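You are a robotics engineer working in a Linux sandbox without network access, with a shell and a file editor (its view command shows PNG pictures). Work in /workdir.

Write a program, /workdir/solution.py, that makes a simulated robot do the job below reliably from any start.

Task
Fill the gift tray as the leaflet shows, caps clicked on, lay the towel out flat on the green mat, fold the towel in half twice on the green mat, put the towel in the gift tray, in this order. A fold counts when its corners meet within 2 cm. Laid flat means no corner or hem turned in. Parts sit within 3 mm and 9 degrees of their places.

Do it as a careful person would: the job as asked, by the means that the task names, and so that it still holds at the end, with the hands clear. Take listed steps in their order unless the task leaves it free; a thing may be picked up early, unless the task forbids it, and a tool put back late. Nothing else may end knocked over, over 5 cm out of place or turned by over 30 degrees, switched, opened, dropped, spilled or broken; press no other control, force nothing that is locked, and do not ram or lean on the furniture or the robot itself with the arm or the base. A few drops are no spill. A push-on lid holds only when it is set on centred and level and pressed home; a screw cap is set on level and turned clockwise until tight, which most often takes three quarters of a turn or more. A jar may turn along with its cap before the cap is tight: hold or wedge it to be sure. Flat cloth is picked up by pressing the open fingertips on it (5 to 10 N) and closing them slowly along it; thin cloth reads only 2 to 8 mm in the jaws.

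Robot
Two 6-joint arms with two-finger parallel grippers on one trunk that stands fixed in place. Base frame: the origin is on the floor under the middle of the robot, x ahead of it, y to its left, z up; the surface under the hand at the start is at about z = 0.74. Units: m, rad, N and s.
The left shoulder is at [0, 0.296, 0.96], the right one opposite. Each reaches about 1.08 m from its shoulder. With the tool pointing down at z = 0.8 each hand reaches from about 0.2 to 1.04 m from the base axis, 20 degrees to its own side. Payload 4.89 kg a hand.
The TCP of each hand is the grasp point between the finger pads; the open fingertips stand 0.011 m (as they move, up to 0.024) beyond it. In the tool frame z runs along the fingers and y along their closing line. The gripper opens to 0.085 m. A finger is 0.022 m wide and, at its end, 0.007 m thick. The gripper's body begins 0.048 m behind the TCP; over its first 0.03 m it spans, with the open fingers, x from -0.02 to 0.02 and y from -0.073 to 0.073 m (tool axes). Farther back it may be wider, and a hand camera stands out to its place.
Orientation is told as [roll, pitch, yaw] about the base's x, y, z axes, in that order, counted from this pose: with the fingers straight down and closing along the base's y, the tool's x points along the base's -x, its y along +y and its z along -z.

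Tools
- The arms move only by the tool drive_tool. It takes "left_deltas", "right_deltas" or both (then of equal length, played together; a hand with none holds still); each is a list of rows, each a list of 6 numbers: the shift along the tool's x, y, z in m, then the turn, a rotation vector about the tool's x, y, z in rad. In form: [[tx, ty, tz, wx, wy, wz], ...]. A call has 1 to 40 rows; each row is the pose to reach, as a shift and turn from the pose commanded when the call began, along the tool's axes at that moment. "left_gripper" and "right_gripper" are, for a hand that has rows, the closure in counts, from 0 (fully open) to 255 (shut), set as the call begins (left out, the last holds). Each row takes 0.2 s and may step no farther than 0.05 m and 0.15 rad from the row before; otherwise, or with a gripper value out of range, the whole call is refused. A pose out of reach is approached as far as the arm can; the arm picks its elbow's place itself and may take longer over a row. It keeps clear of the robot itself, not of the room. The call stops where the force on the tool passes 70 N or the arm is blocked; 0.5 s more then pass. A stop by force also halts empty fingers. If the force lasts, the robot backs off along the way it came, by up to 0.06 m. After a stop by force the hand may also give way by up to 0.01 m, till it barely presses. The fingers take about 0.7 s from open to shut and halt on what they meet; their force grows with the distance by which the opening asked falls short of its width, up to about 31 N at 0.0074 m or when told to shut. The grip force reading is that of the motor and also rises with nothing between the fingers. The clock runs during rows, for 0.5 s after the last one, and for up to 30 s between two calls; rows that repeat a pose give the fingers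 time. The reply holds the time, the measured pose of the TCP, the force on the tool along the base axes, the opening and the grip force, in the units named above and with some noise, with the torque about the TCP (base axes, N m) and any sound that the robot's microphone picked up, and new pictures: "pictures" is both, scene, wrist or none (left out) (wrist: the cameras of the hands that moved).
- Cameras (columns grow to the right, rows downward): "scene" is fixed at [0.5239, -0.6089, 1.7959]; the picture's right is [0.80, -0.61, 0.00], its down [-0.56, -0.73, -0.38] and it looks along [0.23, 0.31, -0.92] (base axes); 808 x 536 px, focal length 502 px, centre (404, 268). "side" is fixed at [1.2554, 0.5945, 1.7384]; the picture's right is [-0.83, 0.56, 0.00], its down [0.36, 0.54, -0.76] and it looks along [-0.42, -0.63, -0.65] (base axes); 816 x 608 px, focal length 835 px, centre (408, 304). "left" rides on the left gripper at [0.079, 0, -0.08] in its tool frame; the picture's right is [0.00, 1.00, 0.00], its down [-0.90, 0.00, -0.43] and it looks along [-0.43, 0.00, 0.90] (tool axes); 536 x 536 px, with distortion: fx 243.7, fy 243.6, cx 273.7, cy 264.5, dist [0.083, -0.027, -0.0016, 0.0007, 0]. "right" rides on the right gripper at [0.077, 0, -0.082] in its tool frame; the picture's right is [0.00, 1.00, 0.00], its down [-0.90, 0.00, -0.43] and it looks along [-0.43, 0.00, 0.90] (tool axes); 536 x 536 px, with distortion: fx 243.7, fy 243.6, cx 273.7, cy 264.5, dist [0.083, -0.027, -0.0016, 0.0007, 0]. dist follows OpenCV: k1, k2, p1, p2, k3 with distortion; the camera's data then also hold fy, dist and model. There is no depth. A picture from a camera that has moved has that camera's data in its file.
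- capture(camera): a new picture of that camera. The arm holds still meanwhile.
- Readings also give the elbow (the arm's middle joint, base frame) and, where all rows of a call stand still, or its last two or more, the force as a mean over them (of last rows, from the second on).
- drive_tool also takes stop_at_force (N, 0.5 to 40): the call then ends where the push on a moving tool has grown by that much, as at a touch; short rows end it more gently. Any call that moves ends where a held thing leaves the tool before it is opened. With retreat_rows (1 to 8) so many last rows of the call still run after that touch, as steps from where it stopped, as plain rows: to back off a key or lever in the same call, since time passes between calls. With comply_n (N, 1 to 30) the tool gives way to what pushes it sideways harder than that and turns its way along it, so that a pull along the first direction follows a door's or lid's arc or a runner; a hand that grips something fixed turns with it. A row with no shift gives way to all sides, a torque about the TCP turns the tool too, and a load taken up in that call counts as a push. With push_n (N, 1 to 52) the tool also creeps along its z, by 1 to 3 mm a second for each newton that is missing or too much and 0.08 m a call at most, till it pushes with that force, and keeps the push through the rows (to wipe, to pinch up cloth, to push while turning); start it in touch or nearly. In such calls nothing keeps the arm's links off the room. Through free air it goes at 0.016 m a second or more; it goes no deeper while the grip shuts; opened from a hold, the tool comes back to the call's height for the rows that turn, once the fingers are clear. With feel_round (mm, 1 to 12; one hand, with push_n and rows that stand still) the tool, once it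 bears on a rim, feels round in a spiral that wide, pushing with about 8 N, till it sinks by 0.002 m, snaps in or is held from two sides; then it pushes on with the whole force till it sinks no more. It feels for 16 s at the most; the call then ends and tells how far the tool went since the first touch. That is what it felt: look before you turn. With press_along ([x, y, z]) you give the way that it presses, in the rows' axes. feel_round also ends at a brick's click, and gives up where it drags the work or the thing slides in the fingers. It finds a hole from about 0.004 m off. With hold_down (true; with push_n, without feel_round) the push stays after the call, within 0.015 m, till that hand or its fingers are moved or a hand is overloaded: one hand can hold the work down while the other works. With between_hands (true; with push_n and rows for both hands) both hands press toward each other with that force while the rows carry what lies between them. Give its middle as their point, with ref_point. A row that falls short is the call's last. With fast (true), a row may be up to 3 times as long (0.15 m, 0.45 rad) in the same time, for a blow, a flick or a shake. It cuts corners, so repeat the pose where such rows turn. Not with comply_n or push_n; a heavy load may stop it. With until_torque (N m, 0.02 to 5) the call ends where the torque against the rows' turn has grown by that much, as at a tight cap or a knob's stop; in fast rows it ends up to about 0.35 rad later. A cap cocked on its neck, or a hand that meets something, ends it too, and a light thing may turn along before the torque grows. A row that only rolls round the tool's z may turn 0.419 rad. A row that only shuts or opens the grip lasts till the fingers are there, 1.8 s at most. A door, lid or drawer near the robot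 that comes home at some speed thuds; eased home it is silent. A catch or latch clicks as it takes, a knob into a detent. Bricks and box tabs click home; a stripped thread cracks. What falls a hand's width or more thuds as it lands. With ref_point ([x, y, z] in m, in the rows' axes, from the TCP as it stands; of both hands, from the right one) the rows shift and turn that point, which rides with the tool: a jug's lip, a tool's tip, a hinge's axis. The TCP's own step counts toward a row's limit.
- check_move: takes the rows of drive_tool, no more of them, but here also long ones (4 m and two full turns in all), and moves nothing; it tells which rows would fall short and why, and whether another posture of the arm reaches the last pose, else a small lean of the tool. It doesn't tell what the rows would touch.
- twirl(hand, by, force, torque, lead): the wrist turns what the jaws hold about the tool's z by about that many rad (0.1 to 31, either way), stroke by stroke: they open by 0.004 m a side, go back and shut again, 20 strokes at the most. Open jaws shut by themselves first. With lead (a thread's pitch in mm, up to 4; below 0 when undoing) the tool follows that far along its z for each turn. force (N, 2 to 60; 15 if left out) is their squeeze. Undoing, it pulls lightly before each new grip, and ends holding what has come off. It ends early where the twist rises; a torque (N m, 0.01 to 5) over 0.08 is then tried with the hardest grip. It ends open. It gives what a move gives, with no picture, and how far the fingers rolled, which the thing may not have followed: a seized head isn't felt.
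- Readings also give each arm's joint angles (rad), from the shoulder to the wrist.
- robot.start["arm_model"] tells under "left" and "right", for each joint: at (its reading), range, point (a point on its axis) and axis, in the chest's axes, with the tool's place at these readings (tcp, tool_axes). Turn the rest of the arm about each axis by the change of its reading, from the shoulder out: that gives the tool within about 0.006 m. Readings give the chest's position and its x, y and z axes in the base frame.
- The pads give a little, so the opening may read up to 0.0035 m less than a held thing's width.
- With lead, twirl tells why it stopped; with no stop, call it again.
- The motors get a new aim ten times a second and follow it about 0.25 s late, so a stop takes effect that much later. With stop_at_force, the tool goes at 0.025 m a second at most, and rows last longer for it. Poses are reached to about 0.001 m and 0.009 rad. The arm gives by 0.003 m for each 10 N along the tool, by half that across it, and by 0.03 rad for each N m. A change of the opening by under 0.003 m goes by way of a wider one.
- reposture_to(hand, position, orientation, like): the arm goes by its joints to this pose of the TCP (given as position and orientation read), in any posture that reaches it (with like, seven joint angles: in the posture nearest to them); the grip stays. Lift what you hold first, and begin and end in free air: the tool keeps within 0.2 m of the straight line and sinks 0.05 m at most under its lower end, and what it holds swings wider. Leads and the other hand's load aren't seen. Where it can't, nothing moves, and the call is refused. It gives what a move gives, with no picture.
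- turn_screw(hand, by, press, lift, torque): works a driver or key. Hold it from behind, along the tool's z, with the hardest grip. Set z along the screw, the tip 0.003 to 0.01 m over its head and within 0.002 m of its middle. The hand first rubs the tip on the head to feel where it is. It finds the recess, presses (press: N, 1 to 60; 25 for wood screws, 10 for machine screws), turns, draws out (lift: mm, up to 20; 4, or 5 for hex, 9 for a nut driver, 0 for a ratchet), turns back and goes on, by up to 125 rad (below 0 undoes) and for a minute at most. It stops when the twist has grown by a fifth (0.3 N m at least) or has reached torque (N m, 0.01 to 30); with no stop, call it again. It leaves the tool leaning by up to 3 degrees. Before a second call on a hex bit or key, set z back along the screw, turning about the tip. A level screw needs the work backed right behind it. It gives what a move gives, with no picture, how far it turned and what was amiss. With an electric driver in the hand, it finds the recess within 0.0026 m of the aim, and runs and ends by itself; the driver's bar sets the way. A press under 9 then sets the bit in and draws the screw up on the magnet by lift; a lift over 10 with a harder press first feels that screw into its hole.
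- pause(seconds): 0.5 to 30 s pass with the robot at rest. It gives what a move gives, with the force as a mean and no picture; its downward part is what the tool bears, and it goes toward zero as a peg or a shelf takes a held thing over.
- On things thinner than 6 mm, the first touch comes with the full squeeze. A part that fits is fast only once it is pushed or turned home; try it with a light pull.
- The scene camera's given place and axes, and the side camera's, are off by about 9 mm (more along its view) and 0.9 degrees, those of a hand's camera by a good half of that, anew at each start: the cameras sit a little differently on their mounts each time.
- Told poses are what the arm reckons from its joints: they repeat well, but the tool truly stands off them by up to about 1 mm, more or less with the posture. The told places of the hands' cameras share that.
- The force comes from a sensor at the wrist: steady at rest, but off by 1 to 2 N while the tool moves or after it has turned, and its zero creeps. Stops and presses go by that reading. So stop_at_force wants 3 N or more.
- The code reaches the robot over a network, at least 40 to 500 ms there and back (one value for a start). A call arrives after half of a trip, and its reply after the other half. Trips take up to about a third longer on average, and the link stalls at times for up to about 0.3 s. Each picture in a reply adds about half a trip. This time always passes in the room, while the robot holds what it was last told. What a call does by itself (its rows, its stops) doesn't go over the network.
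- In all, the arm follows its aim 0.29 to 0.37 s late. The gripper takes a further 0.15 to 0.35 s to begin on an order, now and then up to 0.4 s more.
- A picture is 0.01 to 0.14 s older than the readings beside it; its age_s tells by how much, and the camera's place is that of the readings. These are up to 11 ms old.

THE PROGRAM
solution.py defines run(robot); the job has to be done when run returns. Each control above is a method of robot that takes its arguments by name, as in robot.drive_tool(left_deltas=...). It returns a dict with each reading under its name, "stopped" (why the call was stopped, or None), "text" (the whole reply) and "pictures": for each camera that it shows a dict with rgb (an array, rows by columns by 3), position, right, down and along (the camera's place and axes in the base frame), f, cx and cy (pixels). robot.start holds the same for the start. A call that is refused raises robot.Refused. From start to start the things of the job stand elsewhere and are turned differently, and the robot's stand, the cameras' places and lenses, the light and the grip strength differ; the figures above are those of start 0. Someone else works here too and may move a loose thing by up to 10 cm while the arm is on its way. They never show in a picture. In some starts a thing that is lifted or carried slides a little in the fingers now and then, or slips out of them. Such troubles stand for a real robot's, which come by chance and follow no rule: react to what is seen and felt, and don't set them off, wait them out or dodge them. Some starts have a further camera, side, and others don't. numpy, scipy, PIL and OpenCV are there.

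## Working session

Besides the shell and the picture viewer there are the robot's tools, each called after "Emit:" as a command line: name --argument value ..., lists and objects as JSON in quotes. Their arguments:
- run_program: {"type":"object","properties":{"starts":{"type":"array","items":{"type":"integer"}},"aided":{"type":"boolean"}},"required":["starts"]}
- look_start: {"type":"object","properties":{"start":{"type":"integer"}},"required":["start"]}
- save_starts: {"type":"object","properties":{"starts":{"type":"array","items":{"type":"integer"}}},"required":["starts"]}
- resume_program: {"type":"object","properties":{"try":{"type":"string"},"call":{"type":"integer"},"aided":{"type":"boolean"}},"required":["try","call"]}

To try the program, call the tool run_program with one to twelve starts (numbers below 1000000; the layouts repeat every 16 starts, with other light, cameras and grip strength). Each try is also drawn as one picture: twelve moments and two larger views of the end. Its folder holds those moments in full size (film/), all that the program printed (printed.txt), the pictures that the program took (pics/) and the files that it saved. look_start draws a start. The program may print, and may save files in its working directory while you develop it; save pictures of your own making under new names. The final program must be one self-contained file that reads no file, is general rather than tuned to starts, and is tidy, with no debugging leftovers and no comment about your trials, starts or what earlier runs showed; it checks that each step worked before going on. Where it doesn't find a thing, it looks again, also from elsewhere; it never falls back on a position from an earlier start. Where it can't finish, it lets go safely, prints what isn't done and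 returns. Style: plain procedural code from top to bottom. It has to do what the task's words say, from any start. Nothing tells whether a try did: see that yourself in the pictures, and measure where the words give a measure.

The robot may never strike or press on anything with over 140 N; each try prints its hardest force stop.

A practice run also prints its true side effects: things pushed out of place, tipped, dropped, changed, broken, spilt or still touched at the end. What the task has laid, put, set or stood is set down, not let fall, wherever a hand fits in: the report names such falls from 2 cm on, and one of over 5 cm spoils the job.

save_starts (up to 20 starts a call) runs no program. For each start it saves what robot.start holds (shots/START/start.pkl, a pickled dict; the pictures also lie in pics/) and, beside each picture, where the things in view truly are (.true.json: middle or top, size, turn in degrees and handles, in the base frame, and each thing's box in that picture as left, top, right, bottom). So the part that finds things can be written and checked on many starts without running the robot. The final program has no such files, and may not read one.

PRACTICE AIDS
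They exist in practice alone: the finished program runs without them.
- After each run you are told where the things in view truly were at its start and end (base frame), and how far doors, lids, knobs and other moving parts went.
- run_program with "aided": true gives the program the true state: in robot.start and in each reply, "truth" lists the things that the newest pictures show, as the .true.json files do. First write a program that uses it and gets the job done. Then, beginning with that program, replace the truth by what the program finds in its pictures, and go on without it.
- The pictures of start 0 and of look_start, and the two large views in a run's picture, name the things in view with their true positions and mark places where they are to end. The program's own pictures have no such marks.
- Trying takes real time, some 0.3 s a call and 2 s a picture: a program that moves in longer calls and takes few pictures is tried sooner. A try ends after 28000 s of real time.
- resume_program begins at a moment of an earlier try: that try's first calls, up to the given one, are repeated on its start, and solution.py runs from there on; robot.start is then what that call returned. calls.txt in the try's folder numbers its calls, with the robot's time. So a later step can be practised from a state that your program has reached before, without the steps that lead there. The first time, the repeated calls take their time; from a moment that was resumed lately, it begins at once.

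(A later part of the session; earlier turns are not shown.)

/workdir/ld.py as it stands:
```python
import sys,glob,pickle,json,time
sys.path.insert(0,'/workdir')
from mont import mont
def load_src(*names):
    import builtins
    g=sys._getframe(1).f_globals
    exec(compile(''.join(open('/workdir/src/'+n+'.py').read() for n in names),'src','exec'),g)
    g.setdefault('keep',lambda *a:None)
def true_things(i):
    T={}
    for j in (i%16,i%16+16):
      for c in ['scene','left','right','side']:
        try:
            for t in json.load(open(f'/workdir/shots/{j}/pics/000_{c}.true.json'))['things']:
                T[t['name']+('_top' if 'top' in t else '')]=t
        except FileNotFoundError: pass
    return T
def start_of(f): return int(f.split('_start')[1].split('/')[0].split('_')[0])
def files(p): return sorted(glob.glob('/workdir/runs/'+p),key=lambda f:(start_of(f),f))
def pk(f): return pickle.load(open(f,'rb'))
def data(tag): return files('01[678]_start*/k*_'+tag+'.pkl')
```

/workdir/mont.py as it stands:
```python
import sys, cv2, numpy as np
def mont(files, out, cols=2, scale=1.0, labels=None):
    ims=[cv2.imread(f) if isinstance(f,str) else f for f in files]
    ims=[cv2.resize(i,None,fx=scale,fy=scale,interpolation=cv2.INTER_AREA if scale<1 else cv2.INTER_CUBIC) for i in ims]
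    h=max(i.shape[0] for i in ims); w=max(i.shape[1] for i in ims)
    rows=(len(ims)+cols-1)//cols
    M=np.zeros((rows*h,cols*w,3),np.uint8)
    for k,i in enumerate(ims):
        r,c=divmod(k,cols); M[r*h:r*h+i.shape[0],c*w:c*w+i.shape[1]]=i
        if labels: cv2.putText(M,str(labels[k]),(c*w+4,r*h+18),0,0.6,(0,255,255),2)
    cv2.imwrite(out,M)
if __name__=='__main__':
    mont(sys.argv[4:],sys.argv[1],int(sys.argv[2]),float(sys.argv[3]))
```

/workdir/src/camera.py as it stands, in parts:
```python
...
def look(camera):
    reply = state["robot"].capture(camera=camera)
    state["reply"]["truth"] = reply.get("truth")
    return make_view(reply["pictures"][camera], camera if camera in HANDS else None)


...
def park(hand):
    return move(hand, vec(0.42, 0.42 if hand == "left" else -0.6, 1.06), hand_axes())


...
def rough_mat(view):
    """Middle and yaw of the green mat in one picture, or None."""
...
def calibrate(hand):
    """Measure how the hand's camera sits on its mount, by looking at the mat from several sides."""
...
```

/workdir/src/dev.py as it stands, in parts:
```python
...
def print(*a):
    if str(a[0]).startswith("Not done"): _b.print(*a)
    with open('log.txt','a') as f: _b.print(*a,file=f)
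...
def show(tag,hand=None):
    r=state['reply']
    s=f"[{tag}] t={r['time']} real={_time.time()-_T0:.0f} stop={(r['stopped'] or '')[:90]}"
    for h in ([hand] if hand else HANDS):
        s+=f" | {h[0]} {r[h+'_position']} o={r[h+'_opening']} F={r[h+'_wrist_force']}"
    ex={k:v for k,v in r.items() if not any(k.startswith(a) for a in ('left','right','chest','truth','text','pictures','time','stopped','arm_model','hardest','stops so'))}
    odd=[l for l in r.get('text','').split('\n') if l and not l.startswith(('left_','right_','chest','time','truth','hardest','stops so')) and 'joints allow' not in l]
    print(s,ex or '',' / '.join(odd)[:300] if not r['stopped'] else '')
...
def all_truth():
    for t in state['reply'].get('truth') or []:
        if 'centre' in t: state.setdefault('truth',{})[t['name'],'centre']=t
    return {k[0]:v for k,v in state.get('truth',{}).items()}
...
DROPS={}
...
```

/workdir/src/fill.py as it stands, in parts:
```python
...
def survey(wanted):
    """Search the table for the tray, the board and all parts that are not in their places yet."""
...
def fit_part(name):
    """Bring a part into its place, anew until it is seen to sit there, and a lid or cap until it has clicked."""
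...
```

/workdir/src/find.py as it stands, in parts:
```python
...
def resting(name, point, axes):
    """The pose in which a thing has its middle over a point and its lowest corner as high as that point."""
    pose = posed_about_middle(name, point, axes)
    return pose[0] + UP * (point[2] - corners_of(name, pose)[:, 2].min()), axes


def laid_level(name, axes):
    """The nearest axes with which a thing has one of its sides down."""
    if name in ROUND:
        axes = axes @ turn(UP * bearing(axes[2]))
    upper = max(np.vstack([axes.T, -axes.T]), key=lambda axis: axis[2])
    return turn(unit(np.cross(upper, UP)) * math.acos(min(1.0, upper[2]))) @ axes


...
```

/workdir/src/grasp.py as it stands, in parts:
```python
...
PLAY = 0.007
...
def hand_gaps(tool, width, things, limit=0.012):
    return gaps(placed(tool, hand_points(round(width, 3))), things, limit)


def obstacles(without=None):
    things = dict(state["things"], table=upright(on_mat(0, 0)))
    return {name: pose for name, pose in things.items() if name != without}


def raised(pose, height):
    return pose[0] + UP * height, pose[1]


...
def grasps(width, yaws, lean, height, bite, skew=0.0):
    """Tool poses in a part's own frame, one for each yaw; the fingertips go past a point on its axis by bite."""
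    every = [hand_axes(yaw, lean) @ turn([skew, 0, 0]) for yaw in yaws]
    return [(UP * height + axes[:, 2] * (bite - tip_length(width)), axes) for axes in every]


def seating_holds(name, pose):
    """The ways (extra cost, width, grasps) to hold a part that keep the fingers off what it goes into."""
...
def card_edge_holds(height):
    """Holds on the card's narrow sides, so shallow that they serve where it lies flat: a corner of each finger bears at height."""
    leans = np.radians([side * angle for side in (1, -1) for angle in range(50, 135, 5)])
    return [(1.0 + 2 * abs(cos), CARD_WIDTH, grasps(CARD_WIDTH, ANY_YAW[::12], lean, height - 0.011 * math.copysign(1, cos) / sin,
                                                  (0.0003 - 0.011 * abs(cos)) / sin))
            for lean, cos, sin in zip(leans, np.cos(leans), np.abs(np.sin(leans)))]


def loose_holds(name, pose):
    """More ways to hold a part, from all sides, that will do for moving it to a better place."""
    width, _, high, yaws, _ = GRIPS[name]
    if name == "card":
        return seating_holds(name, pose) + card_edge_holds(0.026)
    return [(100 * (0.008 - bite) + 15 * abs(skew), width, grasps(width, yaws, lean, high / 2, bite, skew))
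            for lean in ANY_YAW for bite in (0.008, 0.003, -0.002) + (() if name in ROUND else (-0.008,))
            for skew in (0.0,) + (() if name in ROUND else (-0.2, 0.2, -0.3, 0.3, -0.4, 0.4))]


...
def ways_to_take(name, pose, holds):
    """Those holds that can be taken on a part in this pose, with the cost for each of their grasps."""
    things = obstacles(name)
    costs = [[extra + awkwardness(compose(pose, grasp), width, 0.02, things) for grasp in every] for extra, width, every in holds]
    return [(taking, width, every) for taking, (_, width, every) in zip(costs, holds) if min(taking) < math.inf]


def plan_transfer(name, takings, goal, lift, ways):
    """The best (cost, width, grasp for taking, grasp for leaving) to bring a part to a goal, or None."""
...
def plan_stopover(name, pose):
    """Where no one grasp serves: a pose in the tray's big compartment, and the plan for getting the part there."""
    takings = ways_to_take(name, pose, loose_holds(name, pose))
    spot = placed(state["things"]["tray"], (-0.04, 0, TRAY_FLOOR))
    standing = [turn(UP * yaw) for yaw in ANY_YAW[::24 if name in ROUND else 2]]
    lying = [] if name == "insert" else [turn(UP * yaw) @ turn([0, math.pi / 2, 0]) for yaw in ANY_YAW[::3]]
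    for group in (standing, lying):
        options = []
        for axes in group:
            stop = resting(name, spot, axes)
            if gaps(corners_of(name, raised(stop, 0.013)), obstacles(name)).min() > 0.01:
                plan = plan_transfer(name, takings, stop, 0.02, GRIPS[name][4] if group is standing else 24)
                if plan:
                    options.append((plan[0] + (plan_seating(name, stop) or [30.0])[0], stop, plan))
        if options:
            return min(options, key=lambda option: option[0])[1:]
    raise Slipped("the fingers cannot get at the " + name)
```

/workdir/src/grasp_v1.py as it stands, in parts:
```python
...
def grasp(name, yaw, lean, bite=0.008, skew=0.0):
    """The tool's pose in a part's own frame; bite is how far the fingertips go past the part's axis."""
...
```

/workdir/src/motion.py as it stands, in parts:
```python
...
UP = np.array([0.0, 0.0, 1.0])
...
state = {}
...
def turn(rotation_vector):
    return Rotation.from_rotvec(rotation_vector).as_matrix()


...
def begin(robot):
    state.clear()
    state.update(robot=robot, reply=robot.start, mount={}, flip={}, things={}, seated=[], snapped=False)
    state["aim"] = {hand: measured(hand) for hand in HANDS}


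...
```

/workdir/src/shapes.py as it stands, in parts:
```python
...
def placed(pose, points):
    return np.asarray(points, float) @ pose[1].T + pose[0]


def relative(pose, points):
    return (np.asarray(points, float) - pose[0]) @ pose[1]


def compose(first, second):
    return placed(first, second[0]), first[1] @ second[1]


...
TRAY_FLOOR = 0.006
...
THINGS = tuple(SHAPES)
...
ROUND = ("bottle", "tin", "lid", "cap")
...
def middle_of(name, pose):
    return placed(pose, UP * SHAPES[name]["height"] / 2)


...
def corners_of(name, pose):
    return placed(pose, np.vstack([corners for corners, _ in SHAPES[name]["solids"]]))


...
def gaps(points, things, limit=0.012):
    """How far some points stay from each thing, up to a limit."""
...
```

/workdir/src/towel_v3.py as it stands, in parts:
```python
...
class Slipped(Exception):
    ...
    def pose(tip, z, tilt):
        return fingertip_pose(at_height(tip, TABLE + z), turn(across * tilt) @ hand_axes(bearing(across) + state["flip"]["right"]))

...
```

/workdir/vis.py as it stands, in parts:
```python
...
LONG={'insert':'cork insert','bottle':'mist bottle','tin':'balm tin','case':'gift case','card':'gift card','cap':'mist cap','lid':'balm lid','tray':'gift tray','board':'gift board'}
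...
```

```bash
cd /workdir && cat src/find.py
```

```text
# ---------------------------------------------------------------- searching the table for a thing

CELL = 0.002
IN_HOLDER = vec(0.003, 0.003, 0.0007, 0.01, 0.1, 0.03)


def search_grid(z):
    return plan_grid(on_mat(0.05, -0.56), 0.32, 0.32, z, CELL)


def mean_from_above(views, z, measure):
    """Bring the views down on a level grid and average a measure of them wherever they see it."""
    grid, total, count = search_grid(z), 0.0, 0.0
    for view in map(features, views):
        pixels = project(view, grid)
        seen = cv2.erode(sample(view["free"], pixels), np.ones((3, 3)))
        total, count = total + seen * measure(view, pixels), count + seen
    return total / np.maximum(count, 2.5)


def edge_direction(view, pixels):
    """Edges as complex numbers: the size tells how clear they are and the angle is twice that of their normal."""
    logs = np.log(sample(view["smooth"][..., :3], pixels) + 20)
    tensor = ((cv2.Sobel(logs, cv2.CV_32F, 0, 1) + 1j * cv2.Sobel(logs, cv2.CV_32F, 1, 0)) ** 2).sum(axis=2)
    return tensor / (np.abs(tensor) + 0.25)


def is_purple(view, pixels):
    tints = sample(view["tints"], pixels)
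    return (tints[..., 1] > 0.14) & (tints[..., 0] > 0.04)


def peaks(score, count):
    rows, columns = np.nonzero(score == ndimage.maximum_filter(score, 11))
    order = np.argsort(-score[rows, columns])[:count]
    return zip(rows[order], columns[order])


def mark_matches(name, views, floor, yaws, count):
    """The upright poses on a level floor at which a thing's marks best match the edges that the views agree on."""
    grid = search_grid(floor)
    field = fft.fft2(mean_from_above(views, floor + SHAPES[name]["height"], edge_direction))
    points, tangents = map(np.vstack, zip(*[outline(mark, CELL / 2) for mark in SHAPES[name]["marks"]]))
    spacing = np.minimum(np.linalg.norm(points - np.roll(points, 1, axis=0), axis=1), CELL)
    best, best_yaw = np.full(grid.shape[:2], -np.inf), np.zeros(grid.shape[:2])
    for yaw in yaws:
        cells = np.round(points @ turn(UP * yaw).T / CELL).astype(int)
        pattern = np.zeros(grid.shape[:2], np.complex64)
        np.add.at(pattern, (cells[:, 0], cells[:, 1]), -spacing * (tangents[:, 0] + 1j * tangents[:, 1]) ** 2 * np.exp(2j * yaw))
        score = fft.ifft2(field * fft.fft2(pattern).conj()).real
        best, best_yaw = np.maximum(score, best), np.where(score > best, yaw, best_yaw)
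    return [upright(grid[cell], best_yaw[cell]) for cell in peaks(best, count)]


def floor_under(point, things):
    """The height of the insert, the board, the tray's floor or rim, or the table at a place."""
    for name, height in (("insert", SHAPES["insert"]["height"]), ("board", BOARD_TOP), ("tray", TRAY_FLOOR)):
        margin = (half_sizes(name) - np.abs(relative(things[name], point)[:2])).min() if name in things else -1.0
        if margin >= 0:
            height = SHAPES["tray"]["height"] if name == "tray" and margin < 0.007 else height
            return height + (things[name][0][2] if name == "insert" else TABLE)
    return TABLE


def resting(name, point, axes):
    """The pose in which a thing has its middle over a point and its lowest corner as high as that point."""
    pose = posed_about_middle(name, point, axes)
    return pose[0] + UP * (point[2] - corners_of(name, pose)[:, 2].min()), axes


def laid_level(name, axes):
    """The nearest axes with which a thing has one of its sides down."""
    if name in ROUND:
        axes = axes @ turn(UP * bearing(axes[2]))
    upper = max(np.vstack([axes.T, -axes.T]), key=lambda axis: axis[2])
    return turn(unit(np.cross(upper, UP)) * math.acos(min(1.0, upper[2]))) @ axes


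def first_guesses(name, views, things):
    """Rough poses, anywhere on the table, that are worth a closer fit."""
    if name in FLAT_THINGS:
        matches = mark_matches(name, views, TABLE, state["mat"][1] + np.arange(-0.3, 0.3, 0.015), 40)
        point, axes = next((p for p in matches if "tray" not in things or abs(relative(things["tray"], p[0])[1]) > 0.17), matches[0])
        return [(point + vec(x, y, 0), axes) for x in (-0.006, 0, 0.006) for y in (-0.006, 0, 0.006)]
    guesses = []
    yaws = [0.0] if name in ROUND else np.arange(0, 2 * math.pi, 0.005 / half_sizes(name).max())
    for floor in TABLE + np.arange(5 if name == "insert" else 3) * BOARD_TOP / 2:
        guesses += mark_matches(name, views, floor, yaws, 2 if name == "insert" else 8)
    if name in PURPLE:
        purple = cv2.GaussianBlur(mean_from_above(views, TABLE + 0.018, is_purple).astype(np.float32), (0, 0), 4)
        for point in [search_grid(TABLE)[cell] for cell in peaks(purple, 6) if purple[cell] > 0.2]:
            foot = at_height(point, floor_under(point, things))
            guesses += [upright(foot, yaw) for yaw in ([0.0] if name in ROUND else np.arange(6) * math.pi / 12)]
            if name == "cap":
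                guesses += [resting(name, foot, turn(heading(yaw) * math.pi / 2)) for yaw in np.arange(4) * math.pi / 4]
    return [pose for pose in guesses if name in FLAT_THINGS or has_its_tint(name, pose, best_views(views, middle_of(name, pose), 4))]


def guesses_near(name, spot, views, things):
    """Rough poses near a spot for a part that may lie any way up: those whose outlines best match the edges."""
    floors = {floor_under(point, things) for point in plan_grid(spot, 0.02, 0.02, TABLE, 0.005).reshape(-1, 3)}
    reach = 0.033 if name == "bottle" else 0.021
    shifts = np.vstack([plan_grid((0, 0), reach, reach, floor - spot[2], CELL).reshape(-1, 3) for floor in floors])
    fields = []
    for view in map(features, views):
        field = edge_direction(view, np.dstack(np.meshgrid(*map(np.arange, view["frame"].shape[::-1]))))
        field = ndimage.gaussian_filter(field.real, 1.5) + 1j * ndimage.gaussian_filter(field.imag, 1.5)
        steps = project(view, spot + UP * 0.01 + shifts) - project(view, spot + UP * 0.01)
        fields.append((view, (field * view["free"]).astype(np.complex64), steps.round().astype(int)))
    turns = Rotation.from_quat(np.random.default_rng(0).normal(size=(400 if name in ROUND else 1000, 4))).as_matrix()
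    guesses = []
    for group in (turns, [laid_level(name, axes) for axes in turns[:200]]):
        matches = []
        for axes in group:
            pose, total, count = resting(name, spot, axes), np.zeros(len(shifts)), 20
            for view, field, steps in fields:
                points, tangents = (values[::2] for values in visible_edges(name, pose, view, {}))
                pixels = project(view, points)
                along = (project(view, points + tangents * 0.001) - pixels) @ [1, 1j]
                cells = (pixels.round().astype(int) @ [1, field.shape[1]])[None] + (steps @ [1, field.shape[1]])[:, None]
                total += (field.take(cells, mode="clip") @ (along / np.abs(along)) ** 2).real
                count += len(points)
            matches.append((total.max() / count, (pose[0] + shifts[total.argmax()], axes)))
        guesses += [pose for _, pose in sorted(matches, key=lambda match: -match[0])[:15]]
    return guesses


def has_its_tint(name, pose, views):
    """Whether the top of a part, or the side of one that lies, shows the part's colour."""
    half = half_sizes(name) if name in PURPLE else SHAPES[name]["marks"][0].max(axis=0)[:2]
    spots = placed(pose, outline(ring(*half, SHAPES[name]["height"] * (1.0 if tilt_of(pose) < 1 else 0.5)), half.max() / 3)[0])
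    pixels = [(view, project(view, spots)[None]) for view in map(features, views)]
    tints = np.vstack([np.zeros((0, 2))] + [sample(view["tints"], p)[sample(view["free"], p) > 0] for view, p in pixels])
    return len(tints) > 0 and norm(np.median(tints, axis=0) - SHAPES[name]["tint"]) < 0.17


def best_views(views, point, count):
    """The views that have a point in sight, the nearest first."""
    seeing = [view for view in map(features, views) if sample(view["free"], project(view, point)[None, None])[0, 0]]
    return sorted(seeing, key=lambda view: norm(view["place"] - point))[:count]


def leans_on_something(name, pose, things):
    points = placed(pose, skin(name))
    lowest = points[np.argmin(points[:, 2])]
    floor = floor_under(lowest, {other: things[other] for other in FLAT_THINGS if other in things})
    return lowest[2] > TABLE - 0.005 and gaps(points[points[:, 2] > floor + 0.005], things).min() < 0.003


def card_in_holder(views, things):
    """The fit of the card as it stands in its holder on the board, where it may lean a little."""
    holder = compose(things["board"], upright(CARD_HOLDER))
    fits = [fit_pose("card", compose(holder, (np.zeros(3), turn([0, lean, 0]))), views, IN_HOLDER, things, (4, 3, 2), holder[1])
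            for lean in (-0.12, 0.0, 0.12)]
    return max(fits, key=lambda fit: fit[1])


def fit_level(name, pose, views, things):
    """The best fit near a rough pose with one side down on its floor."""
    middle = middle_of(name, pose)
    floor = TABLE if name in FLAT_THINGS else floor_under(middle, things)
    starts = [resting(name, at_height(middle, floor), laid_level(name, pose[1]))]
    if name == "bottle" and tilt_of(starts[0]) > 1.0:
        starts.append(turned_about_middle(name, starts[0], [0, math.pi, 0]))
        starts = [(point + axes[:, 2] * step, axes) for point, axes in starts for step in np.arange(-0.048, 0.049, 0.006)]
    return max((fit_pose(name, start, views, LEVEL, things) for start in starts), key=lambda fit: fit[1])


def settle(name, pose, views, things):
    """The best fit near a rough pose: level on its floor, unless a leaning pose is clearly better."""
    if name == "card" and "board" in things and norm(relative(things["board"], pose[0]) - CARD_HOLDER) < 0.008:
        pose, score = card_in_holder(views, things)
    elif name in FLAT_THINGS:
        pose, score = fit_level(name, pose, views, things)
    else:
        starts = [pose] + [turned_about_middle(name, pose, heading(k * math.pi / 2) * 0.008 / half_sizes(name).max()) for k in range(4)]
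        free = sorted((fit_pose(name, start, views, FREE, things, (8, 4, 2, 2)) for start in starts), key=lambda fit: -fit[1])
        level = max((fit_level(name, start, views, things) for start in (pose, free[0][0])), key=lambda fit: fit[1])
        pose, score = next((fit for fit in free if fit[1] > level[1] + 0.04 and leans_on_something(name, fit[0], things)), level)
    blank = name == "card" and print_contrast(right_way_round(name, pose, views), views) < 0.04
    return pose, score / 2 if blank else score


def best_fit(name, guesses, views, things):
    """The best pose, with its score, that some guesses lead to; things are the poses of the others."""
    fits = []
    for pose in guesses:
        middle = middle_of(name, pose)
        seeing = best_views(views, middle, 4)
        if len(seeing) > 1 and all(depth_inside(n, things[n], middle) < -0.004 for n in things if n not in FLAT_THINGS):
            spread = FREE if tilt_of(pose) > 0.1 or name == "insert" else LEVEL
            reaches = (5, 3, 2) if name in PURPLE or tilt_of(pose) > 0.1 else (2, 2)
            fits.append(fit_pose(name, pose, seeing, spread, things, reaches) + (seeing,))
    fits = [settle(name, pose, seeing, things) for pose, _, seeing in sorted(fits, key=lambda fit: -fit[1])[:3]]
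    if name == "card" and "board" in things:
        fits.append(card_in_holder(best_views(views, placed(things["board"], CARD_HOLDER), 4), things))
    state["dev_fits"] = fits
    return max(fits, key=lambda fit: fit[1], default=(None, 0.0))


def changed_spots(before, after):
    """The places on the table where pairs of pictures from the same poses differ, the largest change first."""
    views = []
    for old, new in zip(before, after):
        first, second = (cv2.GaussianBlur(np.log(features(view)["smooth"][..., :3] + 20), (0, 0), 1.0) for view in (old, new))
        second -= np.median(second - first, axis=(0, 1))
        beyond = np.maximum(second - cv2.dilate(first, np.ones((5, 5))), cv2.erode(first, np.ones((5, 5))) - second).max(axis=2)
        views.append(dict(new, change=np.clip(beyond / 0.2, 0, 1)))
    change = mean_from_above(views, TABLE + 0.018, lambda view, pixels: sample(np.float32(view["change"]), pixels))
    change = cv2.GaussianBlur(np.float32(change), (0, 0), 6)
    return [search_grid(TABLE)[cell] for cell in peaks(change, 4) if change[cell] > 0.2]


def shade_of(view):
    return np.log(cv2.GaussianBlur(view["rgb"].astype(np.float32), (0, 0), 0.7).sum(axis=2) + 10)


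def shades(pose, views, points, normal):
    """The shades of some points on a face of a thing, one row for each view that looks on that face."""
    points = placed(pose, points)
    facing = [view for view in best_views(views, points.mean(axis=0), 4) if unit(view["place"] - points[0]) @ pose[1] @ normal > 0.4]
    return np.array([sample(shade_of(view), project(view, points)[None])[0] for view in facing]).reshape(-1, len(points))


def hollowness(name, pose, views):
    """How clearly the top of a lid or cap shows a rim round a hollow; a middling value where it is not in sight."""
    diameter, height = 2 * half_sizes(name)[0], SHAPES[name]["height"]
    rim = circle(diameter - 0.003, height)
    seen = shades(pose, views, np.vstack([rim, rim * vec(0.72, 0.72, 1)]), UP)
    return np.median(np.abs(seen[:, :len(rim)] - seen[:, len(rim):]).mean(axis=1)) if len(seen) else 0.21


def print_contrast(pose, views):
    """How much more pattern the card shows on its upper half, where its print is, than on the lower; middling if unseen."""
    y, z = (values.ravel() for values in np.meshgrid(np.linspace(-0.015, 0.015, 16), np.linspace(0.006, 0.02, 8)))
    lower = np.column_stack([np.zeros(len(y)), y, z])
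    seen = np.vstack([shades(pose, views, np.vstack([lower + UP * 0.026, lower]), vec(side, 0, 0)) for side in (1, -1)])
    return np.max(seen[:, :len(y)].std(axis=1) - 2 * seen[:, len(y):].std(axis=1)) if len(seen) else 0.04


def right_way_round(name, pose, views):
    """Of the poses that give a part the same outline, the one that its hollow, clasp or print shows."""
    flipped = turned_about_middle(name, pose, [math.pi, 0, 0])
    if name in CLICKING:
        return min((pose, flipped), key=lambda p: hollowness(name, p, views))
    if name == "card" and tilt_of(pose) > 0.3:
        return max((pose, flipped), key=lambda p: print_contrast(p, views))
    if name == "case":
        poses = [turned_about_middle(name, p, UP * k * math.pi / 2) for p in (pose, flipped) for k in range(4)]
        clasp = ring(0.005, 0.005, 0.018, y=-0.0108)
        seen = [shades(p, views, np.vstack([clasp, clasp * vec(1, -1, 1)]), UP) for p in poses]
        return poses[np.argmax([np.mean(s[:, :4] - s[:, 4:]) if len(s) else 0.25 for s in seen])]
    return pose


def find_leaflet(views, tray):
    """The foot of the leaflet's right edge, found with the dark drawing of the tray that is printed beside it."""
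    y, z = np.meshgrid(np.arange(-0.22, 0.14, CELL), np.arange(0.02, 0.11, 0.003))
    best = (0.0, 0.19, -0.15)
    for foot in np.arange(0.18, 0.225, 0.005):
        face = placed(tray, np.stack([foot + 0.364 * z, y, z], axis=-1))
        steps = []
        for view in best_views(views, placed(tray, (0.22, -0.06, 0.06)), 4):
            pixels = project(view, face)
            step = np.abs(cv2.Sobel(np.log(sample(view["smooth"][..., :3], pixels) + 20), cv2.CV_32F, 1, 0)).max(axis=2)
            steps.append(np.ma.masked_array(ndimage.maximum_filter1d(step, 3, axis=1), sample(view["free"], pixels) == 0))
        profile = np.ma.median(np.ma.vstack(steps), axis=0).filled(0)
        match = profile[:-56] + profile[27:-29] + profile[56:]
        best = max(best, (match.max(), foot, y[0, match.argmax()]))
    return compose(tray, upright((best[1] - 0.008, best[2] - 0.003, 0)))
```

```bash
cd /workdir && python - <<'E'
import re
p='src/grasp.py'; s=open(p).read()
s=s.replace('''    if name == "card":
        return seating_holds(name, pose) + card_edge_holds(0.026)
    return [(100 * (0.008 - bite) + 15 * abs(skew), width, grasps(width, yaws, lean, high / 2, bite, skew))
            for lean in ANY_YAW for bite in (0.008, 0.003, -0.002) + (() if name in ROUND else (-0.008,))
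            for skew in (0.0,) + (() if name in ROUND else (-0.2, 0.2, -0.3, 0.3, -0.4, 0.4))]
''','''    holds = [(100 * (0.008 - bite) + 15 * abs(skew), width, grasps(width, yaws, lean, high / 2, bite, skew))
             for lean in ANY_YAW for bite in (0.008, 0.003, -0.002) + (() if name in ROUND else (-0.008,))
             for skew in (0.0,) + (() if name in ROUND else (-0.2, 0.2, -0.3, 0.3, -0.4, 0.4))]
    return holds + (seating_holds(name, pose) + card_edge_holds(0.026) if name == "card" else [])
''')
s=s.replace('''    for group in (standing, lying):
''','''    as_it_is = [turn(UP * yaw) @ laid_level(name, pose[1]) for yaw in ANY_YAW[::2]]
    for group in (standing, lying, as_it_is):
''')
open(p,'w').write(s)
E
cat t37.py; ./build.sh motion.py camera.py shapes.py find.py grasp.py fill.py towel.py dev.py main.py; (timeout 500 python t37.py 0 > /tmp/a0.txt 2>&1 & timeout 500 python t37.py 1 > /tmp/a1.txt 2>&1; wait); cat /tmp/a0.txt /tmp/a1.txt | cut -c1-220
```

```text
import os; os.environ['OMP_NUM_THREADS']='1'; os.environ['OPENBLAS_NUM_THREADS']='1'
from ld import *
load_src('motion','camera','shapes','find','grasp','fill')
from vis import LONG
cv2.setNumThreads(1)
k=int(sys.argv[1]); todo=[]; seen=set()
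for f in files('05[01]_start*/k*_hand_*.pkl')*0+files('05[01]_start*/k*_locate_*.pkl'):
    name=f.split('_')[-1][:-4]
    if sys.argv[2:] and name not in sys.argv[2:]: continue
    vs,T,things=pk(f); t=T[LONG[name]]; p=things[name]
    key=(f.split('/')[-2],name,tuple(np.round(t['centre'],2)))
    T0=pk(files(f.split('/')[-2]+'/k001*')[0])[3]
    if key in seen or norm(middle_of(name,p)-t['centre'])>0.005 or norm(np.subtract(T0[LONG[name]]['centre'],t['centre']))<0.005: continue
    seen.add(key); todo.append((f,name,things,t))
for f,name,things,t in todo[k::2]:
    state['things']=things; state['mat']=pk(files(f.split('/')[-2]+'/k001*')[0])[1]; p=things[name]; t0=time.time()
    out=f"{name} {f.split('/')[-2]} {f.split('/')[-1][:4]} {(relative(things['tray'],middle_of(name,p))*1000).round().astype(int).tolist()} t{t['tilt']}"
    try:
        for i in range(3):
            pl=plan_seating(name,p)
            if pl: out+=' seat %.1f'%pl[0]+(' w44' if pl[1]==0.044 else ''); break
            q,pl=plan_stopover(name,p); out+=' stop(%d) %.1f'%(math.degrees(tilt_of(q)),pl[0])+(' take %d'%math.degrees(math.acos(-compose(p,pl[2])[1][2,2])) if name=='card' else ''); p=things[name]=q
    except Slipped: out+=' CANNOT'
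    except KeyError: continue
    print(out,flush=True)
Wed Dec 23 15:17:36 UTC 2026
insert 050_start0 k010 [60, -141, 35] t7 seat 0.6
card 050_start0 k045 [37, 75, 19] t66 stop(0) 10.3 take 60 seat 0.0
case 050_start0 k094 [-40, 0, 23] t90 seat 3.1
tin 050_start1 k019 [63, -38, 22] t0 seat 0.5
lid 050_start1 k037 [49, -22, 12] t0 seat 1.1
case 050_start1 k066 [73, -54, 24] t90 stop(0) 4.7 seat 0.7
case 050_start1 k074 [-40, 0, 24] t90 seat 4.0
tin 050_start4 k023 [48, -14, 23] t180 seat 0.6
cap 050_start4 k049 [82, -70, 20] t90 seat 4.4
card 050_start4 k061 [-40, 0, 7] t90 stop(0) 5.4 take 29 seat 0.1
case 050_start4 k091 [78, 31, 16] t180 CANNOT
insert 050_start6 k010 [-40, 0, 22] t0 seat 0.5
bottle 050_start6 k035 [-40, -6, 20] t90 seat 2.8
cap 050_start6 k053 [-24, 80, 20] t90 seat 3.2
insert 050_start7 k010 [121, -1, 30] t18 stop(0) 3.4 seat 0.5
insert 050_start7 k017 [140, 0, 24] t0 seat 0.8
insert 050_start7 k034 [143, 0, 31] t14 seat 0.6
tin 050_start8 k019 [29, -133, 28] t0 seat 0.5
cap 050_start8 k108 [-150, -26, 18] t180 CANNOT
insert 050_start10 k014 [-16, -13, 22] t0 seat 0.9
tin 050_start10 k030 [27, -120, 25] t114 stop(89) 1.7 seat 3.1
lid 050_start10 k046 [-42, -121, 13] t23 seat 1.5
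lid 050_start10 k064 [151, -25, 56] t44 stop(89) 2.9 seat 2.7
cap 050_start10 k079 [-66, -314, 15] t90 seat 3.4
case 050_start10 k110 [155, -220, 21] t0 stop(0) 1.5 seat 3.1
case 050_start10 k118 [-36, 0, 15] t0 seat 2.7
insert 050_start13 k010 [68, -38, 33] t7 seat 0.5
lid 050_start13 k039 [10, -44, 12] t180 stop(89) 4.4 seat 2.7
lid 050_start13 k046 [137, -11, 56] t0 seat 0.7
cap 051_start32 k021 [-184, -191, 11] t0 seat 0.4
case 051_start33 k028 [-40, 0, 15] t0 seat 0.7
cap 051_start37 k028 [67, -10, 21] t90 stop(89) 0.5 seat 3.0
case 051_start37 k045 [-40, 0, 15] t0 seat 6.6
case 051_start39 k035 [75, -337, 9] t0 seat 0.7
lid 051_start41 k021 [-62, -384, 6] t0 seat 1.0
insert 051_start42 k006 [192, -233, 24] t8 stop(0) 8.2 seat 0.9
insert 051_start42 k014 [-37, 8, 22] t0 seat 0.9
tin 050_start0 k022 [142, -11, 50] t36 seat 1.0
case 050_start0 k091 [85, -18, 24] t90 stop(89) 3.1 seat 3.1
insert 050_start1 k010 [64, -240, 27] t0 seat 0.5
bottle 050_start1 k028 [48, -66, 47] t0 seat 0.0
case 050_start1 k058 [238, -129, 9] t0 stop(0) 4.6 seat 0.7
case 050_start1 k071 [-40, 2, 15] t180 seat 0.7
insert 050_start4 k009 [50, -3, 31] t6 seat 1.0
card 050_start4 k058 [-94, -178, 13] t90 stop(0) 5.2 take 29 seat 0.1
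card 050_start4 k064 [-40, 0, 8] t90 stop(0) 5.3 take 29 seat 0.1
insert 050_start6 k007 [118, 0, 31] t21 stop(0) 3.3 seat 0.5
bottle 050_start6 k026 [29, 77, 20] t90 stop(89) 1.7 seat 2.9
lid 050_start6 k044 [37, -15, 12] t0 stop(89) 4.6 seat 2.7
case 050_start6 k075 [-25, -42, 15] t0 stop(89) 4.0 seat 3.1
insert 050_start7 k013 [-39, 0, 22] t0 seat 0.5
insert 050_start7 k022 [139, 1, 24] t0 seat 0.8
insert 050_start8 k010 [74, -124, 36] t8 seat 0.5
lid 050_start8 k061 [18, 72, 13] t180 CANNOT
insert 050_start10 k004 [192, -239, 25] t8 stop(0) 9.1 seat 0.9
insert 050_start10 k018 [139, -2, 22] t0 seat 1.9
tin 050_start10 k033 [-40, 0, 23] t90 seat 3.1
lid 050_start10 k049 [-40, 0, 24] t93 seat 2.7
lid 050_start10 k067 [-40, 0, 24] t91 seat 2.8
card 050_start10 k101 [-61, -118, 20] t90 CANNOT
case 050_start10 k115 [-90, -70, 16] t0 stop(89) 3.9 stop(0) 4.1 seat 3.1
lid 050_start12 k060 [-40, 0, 12] t0 stop(0) 1.1 stop(0) 1.2 stop(0) 1.2
tin 050_start13 k022 [20, -271, 28] t0 seat 0.5
lid 050_start13 k042 [-40, 0, 24] t91 seat 2.7
card 050_start13 k067 [17, 16, 28] t90 stop(89) 0.0 take 0 seat 2.5
case 051_start32 k031 [-40, 0, 15] t0 seat 0.7
insert 051_start37 k008 [63, -213, 27] t0 seat 0.9
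case 051_start37 k043 [-7, -29, 18] t0 stop(89) 3.7 stop(0) 4.2 seat 6.5
case 051_start38 k029 [-66, -215, 20] t0 seat 0.7
lid 051_start41 k018 [-52, -292, 13] t24 seat 1.0
card 051_start41 k033 [-22, -50, 9] t90 stop(0) 5.2 take 24 seat 0.0
insert 051_start42 k007 [192, -232, 24] t8 stop(0) 8.2 seat 0.9
```

```bash
cd /workdir && cat > t38.py <<'E'
from ld import *
load_src('motion','camera','shapes','find','grasp','fill')
from vis import LONG
for g in ['050_start4/k091*','050_start8/k108*','050_start8/k061*','050_start10/k101*']:
    f=files(g)[0]; name=f.split('_')[-1][:-4]
    vs,T,things=pk(f); p=things[name]; state['things']=things; state['mat']=pk(files(f.split('/')[-2]+'/k001*')[0])[1]
    print(f,name,p[1].round(2).tolist(),(relative(things['tray'],middle_of(name,p))*1000).round(1), things['tray'][0].round(3))
    tk=ways_to_take(name,p,loose_holds(name,p)); print(' takings',len(tk))
    best=[]
    for extra,width,every in loose_holds(name,p):
        for gr in every:
            tool=compose(p,gr)
            if tool[1][2,2]<-0.5:
                ob=obstacles(name); room=hand_gaps(tool,width+PLAY,ob); best.append((room.min(),(['-']+list(ob))[room.argmin()],tool[1][:,2].round(2).tolist(),round(extra,2)))
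    print(sorted(best,reverse=True)[:3])
    try: print(plan_stopover(name,p)[1][0])
    except Slipped as e: print(e)
E
python t38.py
```

```text
/workdir/runs/050_start4/k091_locate_case.pkl case [[0.76, 0.65, 0.0], [0.65, -0.76, -0.0], [0.0, 0.0, -1.0]] [77.5 31.1 15.7] [ 0.835 -0.396  0.739]
 takings 98
[(np.float64(0.008501884793926679), 'insert', [0.32, 0.02, -0.95], 4.6), (np.float64(0.008501884793926679), 'insert', [0.32, 0.02, -0.95], 4.6), (np.float64(0.008383256767236526), 'insert', [0.38, 0.33, -0.87], 1.6)]
the fingers cannot get at the case
/workdir/runs/050_start8/k108_locate_cap.pkl cap [[0.05, 1.0, -0.0], [1.0, -0.05, 0.0], [0.0, -0.0, -1.0]] [-150.2  -26.3   17.8] [ 0.814 -0.452  0.739]
 takings 19
[(np.float64(0.0046981896927090205), 'tray', [-0.5, 0.03, -0.87], 1.0), (np.float64(0.0046981896927090205), 'tray', [-0.5, 0.03, -0.87], 1.0), (np.float64(0.004515677414530975), 'bottle', [-0.71, 0.04, -0.71], 1.0)]
the fingers cannot get at the cap
/workdir/runs/050_start8/k061_locate_lid.pkl lid [[0.8, 0.6, 0.0], [0.6, -0.8, 0.0], [0.0, -0.0, -1.0]] [18.  72.1 12.7] [ 0.815 -0.45   0.739]
 takings 13
[(np.float64(0.006709968701210489), 'tray', [0.0, 0.0, -1.0], 1.0), (np.float64(0.006709968701210489), 'tray', [0.0, 0.0, -1.0], 1.0), (np.float64(0.006434829939263104), 'tray', [-0.03, 0.26, -0.97], 1.0)]
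the fingers cannot get at the lid
/workdir/runs/050_start10/k101_locate_card.pkl card [[-0.01, 0.01, -1.0], [-0.37, 0.93, 0.01], [0.93, 0.37, -0.0]] [ -60.7 -117.6   20.4] [ 0.835 -0.388  0.739]
 takings 1
[(np.float64(-0.0005387864922842545), 'tray', [-0.0, -0.71, -0.7], 7.0), (np.float64(-0.0005387864922842545), 'tray', [-0.0, -0.71, -0.7], 7.0), (np.float64(-0.0010241742405818315), 'tray', [-0.24, -0.68, -0.69], 7.6)]
the fingers cannot get at the card
```

```bash
cd /workdir && tail -20 src/grasp.py && cat >> t38.py <<'E'
    spot = placed(state["things"]["tray"], (-0.04, 0, TRAY_FLOOR))
    stop=resting(name,spot,laid_level(name,p[1])); print(stop, gaps(corners_of(name, raised(stop, 0.013)), obstacles(name)).round(4), list(obstacles(name)))
    print(plan_transfer(name,tk,stop,0.02,24))
E
python t38.py | tail -32 | cut -c1-250
```

```text
def plan_stopover(name, pose):
    """Where no one grasp serves: a pose in the tray's big compartment, and the plan for getting the part there."""
    takings = ways_to_take(name, pose, loose_holds(name, pose))
    spot = placed(state["things"]["tray"], (-0.04, 0, TRAY_FLOOR))
    standing = [turn(UP * yaw) for yaw in ANY_YAW[::24 if name in ROUND else 2]]
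    lying = [] if name == "insert" else [turn(UP * yaw) @ turn([0, math.pi / 2, 0]) for yaw in ANY_YAW[::3]]
    as_it_is = [turn(UP * yaw) @ laid_level(name, pose[1]) for yaw in ANY_YAW[::2]]
    for group in (standing, lying, as_it_is):
        options = []
        for axes in group:
            stop = resting(name, spot, axes)
            if gaps(corners_of(name, raised(stop, 0.013)), obstacles(name)).min() > 0.01:
                plan = plan_transfer(name, takings, stop, 0.02, GRIPS[name][4] if group is standing else 24)
                if plan:
                    options.append((plan[0] + (plan_seating(name, stop) or [30.0])[0], stop, plan))
        if options:
            return min(options, key=lambda option: option[0])[1:]
    raise Slipped("the fingers cannot get at the " + name)
[(np.float64(0.0046981896927090205), 'tray', [-0.5, 0.03, -0.87], 1.0), (np.float64(0.0046981896927090205), 'tray', [-0.5, 0.03, -0.87], 1.0), (np.float64(0.004515677414530975), 'bottle', [-0.71, 0.04, -0.71], 1.0)]
the fingers cannot get at the cap
(array([ 0.77390754, -0.45370148,  0.76829862]), array([[-1.14195261e-01,  9.93458324e-01, -2.65193835e-13],
       [ 9.93458324e-01,  1.14195261e-01,  2.30709241e-12],
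       [ 2.32233832e-12,  1.06527713e-17, -1.00000000e+00]])) [ 0.012   0.012   0.012   0.012   0.012   0.012  -0.0033  0.012   0.012
  0.012   0.012 ] ['tray', 'leaflet', 'insert', 'tin', 'board', 'bottle', 'card', 'case', 'lid', 'table']
(np.float64(1.877736423215436), 0.0255, (array([ 4.22709301e-34,  1.90371345e-18, -4.04500000e-03]), array([[-2.22044605e-16,  1.00000000e+00, -2.71926215e-32],
       [-1.00000000e+00, -2.22044605e-16, -1.22464680e-16],
       [-1.22464680e-16,  0.00000000e+00,  1.00000000e+00]])), (array([-1.64866421e-18,  9.51856725e-19, -4.04500000e-03]), array([[ 8.66025404e-01,  5.00000000e-01,  1.06057524e-16],
       [-5.00000000e-01,  8.66025404e-01, -6.12323400e-17],
       [-1.22464680e-16,  0.00000000e+00,  1.00000000e+00]])))
/workdir/runs/050_start8/k061_locate_lid.pkl lid [[0.8, 0.6, 0.0], [0.6, -0.8, 0.0], [0.0, -0.0, -1.0]] [18.  72.1 12.7] [ 0.815 -0.45   0.739]
 takings 13
[(np.float64(0.006709968701210489), 'tray', [0.0, 0.0, -1.0], 1.0), (np.float64(0.006709968701210489), 'tray', [0.0, 0.0, -1.0], 1.0), (np.float64(0.006434829939263104), 'tray', [-0.03, 0.26, -0.97], 1.0)]
the fingers cannot get at the lid
(array([ 0.7747356 , -0.45197264,  0.75737136]), array([[ 6.86691042e-01,  7.26949388e-01, -3.30381811e-12],
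       [ 7.26949388e-01, -6.86691042e-01, -3.49750965e-12],
       [-4.81119228e-12, -5.83004361e-17, -1.00000000e+00]])) [ 0.012   0.012   0.012   0.012   0.012   0.012  -0.0055  0.012   0.012
  0.012   0.012 ] ['tray', 'leaflet', 'insert', 'tin', 'board', 'bottle', 'card', 'case', 'cap', 'table']
(np.float64(1.4984788432822462), 0.0355, (array([-1.49682455e-18,  2.59257617e-18, -1.84450000e-02]), array([[ 5.00000000e-01,  8.66025404e-01,  6.12323400e-17],
       [-8.66025404e-01,  5.00000000e-01, -1.06057524e-16],
       [-1.22464680e-16,  0.00000000e+00,  1.00000000e+00]])), (array([ 6.64723632e-34,  2.99364910e-18, -1.84450000e-02]), array([[-2.22044605e-16,  1.00000000e+00, -2.71926215e-32],
       [-1.00000000e+00, -2.22044605e-16, -1.22464680e-16],
       [-1.22464680e-16,  0.00000000e+00,  1.00000000e+00]])))
/workdir/runs/050_start10/k101_locate_card.pkl card [[-0.01, 0.01, -1.0], [-0.37, 0.93, 0.01], [0.93, 0.37, -0.0]] [ -60.7 -117.6   20.4] [ 0.835 -0.388  0.739]
 takings 1
[(np.float64(-0.0005387864922842545), 'tray', [-0.0, -0.71, -0.7], 7.0), (np.float64(-0.0005387864922842545), 'tray', [-0.0, -0.71, -0.7], 7.0), (np.float64(-0.0010241742405818315), 'tray', [-0.24, -0.68, -0.69], 7.6)]
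the fingers cannot get at the card
(array([ 0.82142762, -0.38742541,  0.74621705]), array([[-1.67228649e-14,  7.65431744e-03, -9.99970705e-01],
       [-1.02452131e-12,  9.99970705e-01,  7.65431744e-03],
       [ 1.00000000e+00,  1.02455243e-12, -8.79309123e-15]])) [0.012 0.012 0.012 0.012 0.012 0.012 0.012 0.012 0.012 0.012 0.012] ['tray', 'leaflet', 'insert', 'bottle', 'lid', 'cap', 'tin', 'board', 'case', 'table']
None
```

```bash
cd /workdir && cat > src/e12.py <<'E'

def run(robot):
    begin(robot)
    park('right')
    park('left')
    state['mat']=rough_mat(look('scene'))
    all_truth()
    rng=np.random.default_rng(int(abs(robot.start['pictures']['scene']['rgb'].astype(int).sum()))%100000)
    DROPS['card']=[(rng.uniform(0.15,0.97), 0)]
    print('drops',DROPS)
    calibrate('right')
    survey(THINGS)
    for name in ['insert','card']:
        print('=====',name)
        try: fit_part(name)
        except Exception as e:
            import traceback; print(traceback.format_exc()[-600:])
            return
    park('right')
    show('end')
E
./build.sh motion.py camera.py shapes.py find.py grasp.py fill.py dev.py e12.py; grep -n "def park" -A12 src/*.py | grep -v "_v\|_old" | head -30
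```

```text
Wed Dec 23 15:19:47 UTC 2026
src/camera.py:172:def park(hand):
src/camera.py-173-    return move(hand, vec(0.42, 0.42 if hand == "left" else -0.6, 1.06), hand_axes())
src/camera.py-174-
src/camera.py-175-
src/camera.py-176-def on_mat(x, y, z=TABLE):
src/camera.py-177-    middle, yaw = state["mat"]
src/camera.py-178-    return at_height(middle + turn(UP * yaw) @ vec(x, y, 0), z)
src/camera.py-179-
src/camera.py-180-
src/camera.py-181-def rough_mat(view):
src/camera.py-182-    """Middle and yaw of the green mat in one picture, or None."""
src/camera.py-183-    grid = plan_grid((0.8, 0.0), 0.45, 0.7, TABLE, 0.004)
src/camera.py-184-    red, blue = colour_ratios(view["rgb"])
```

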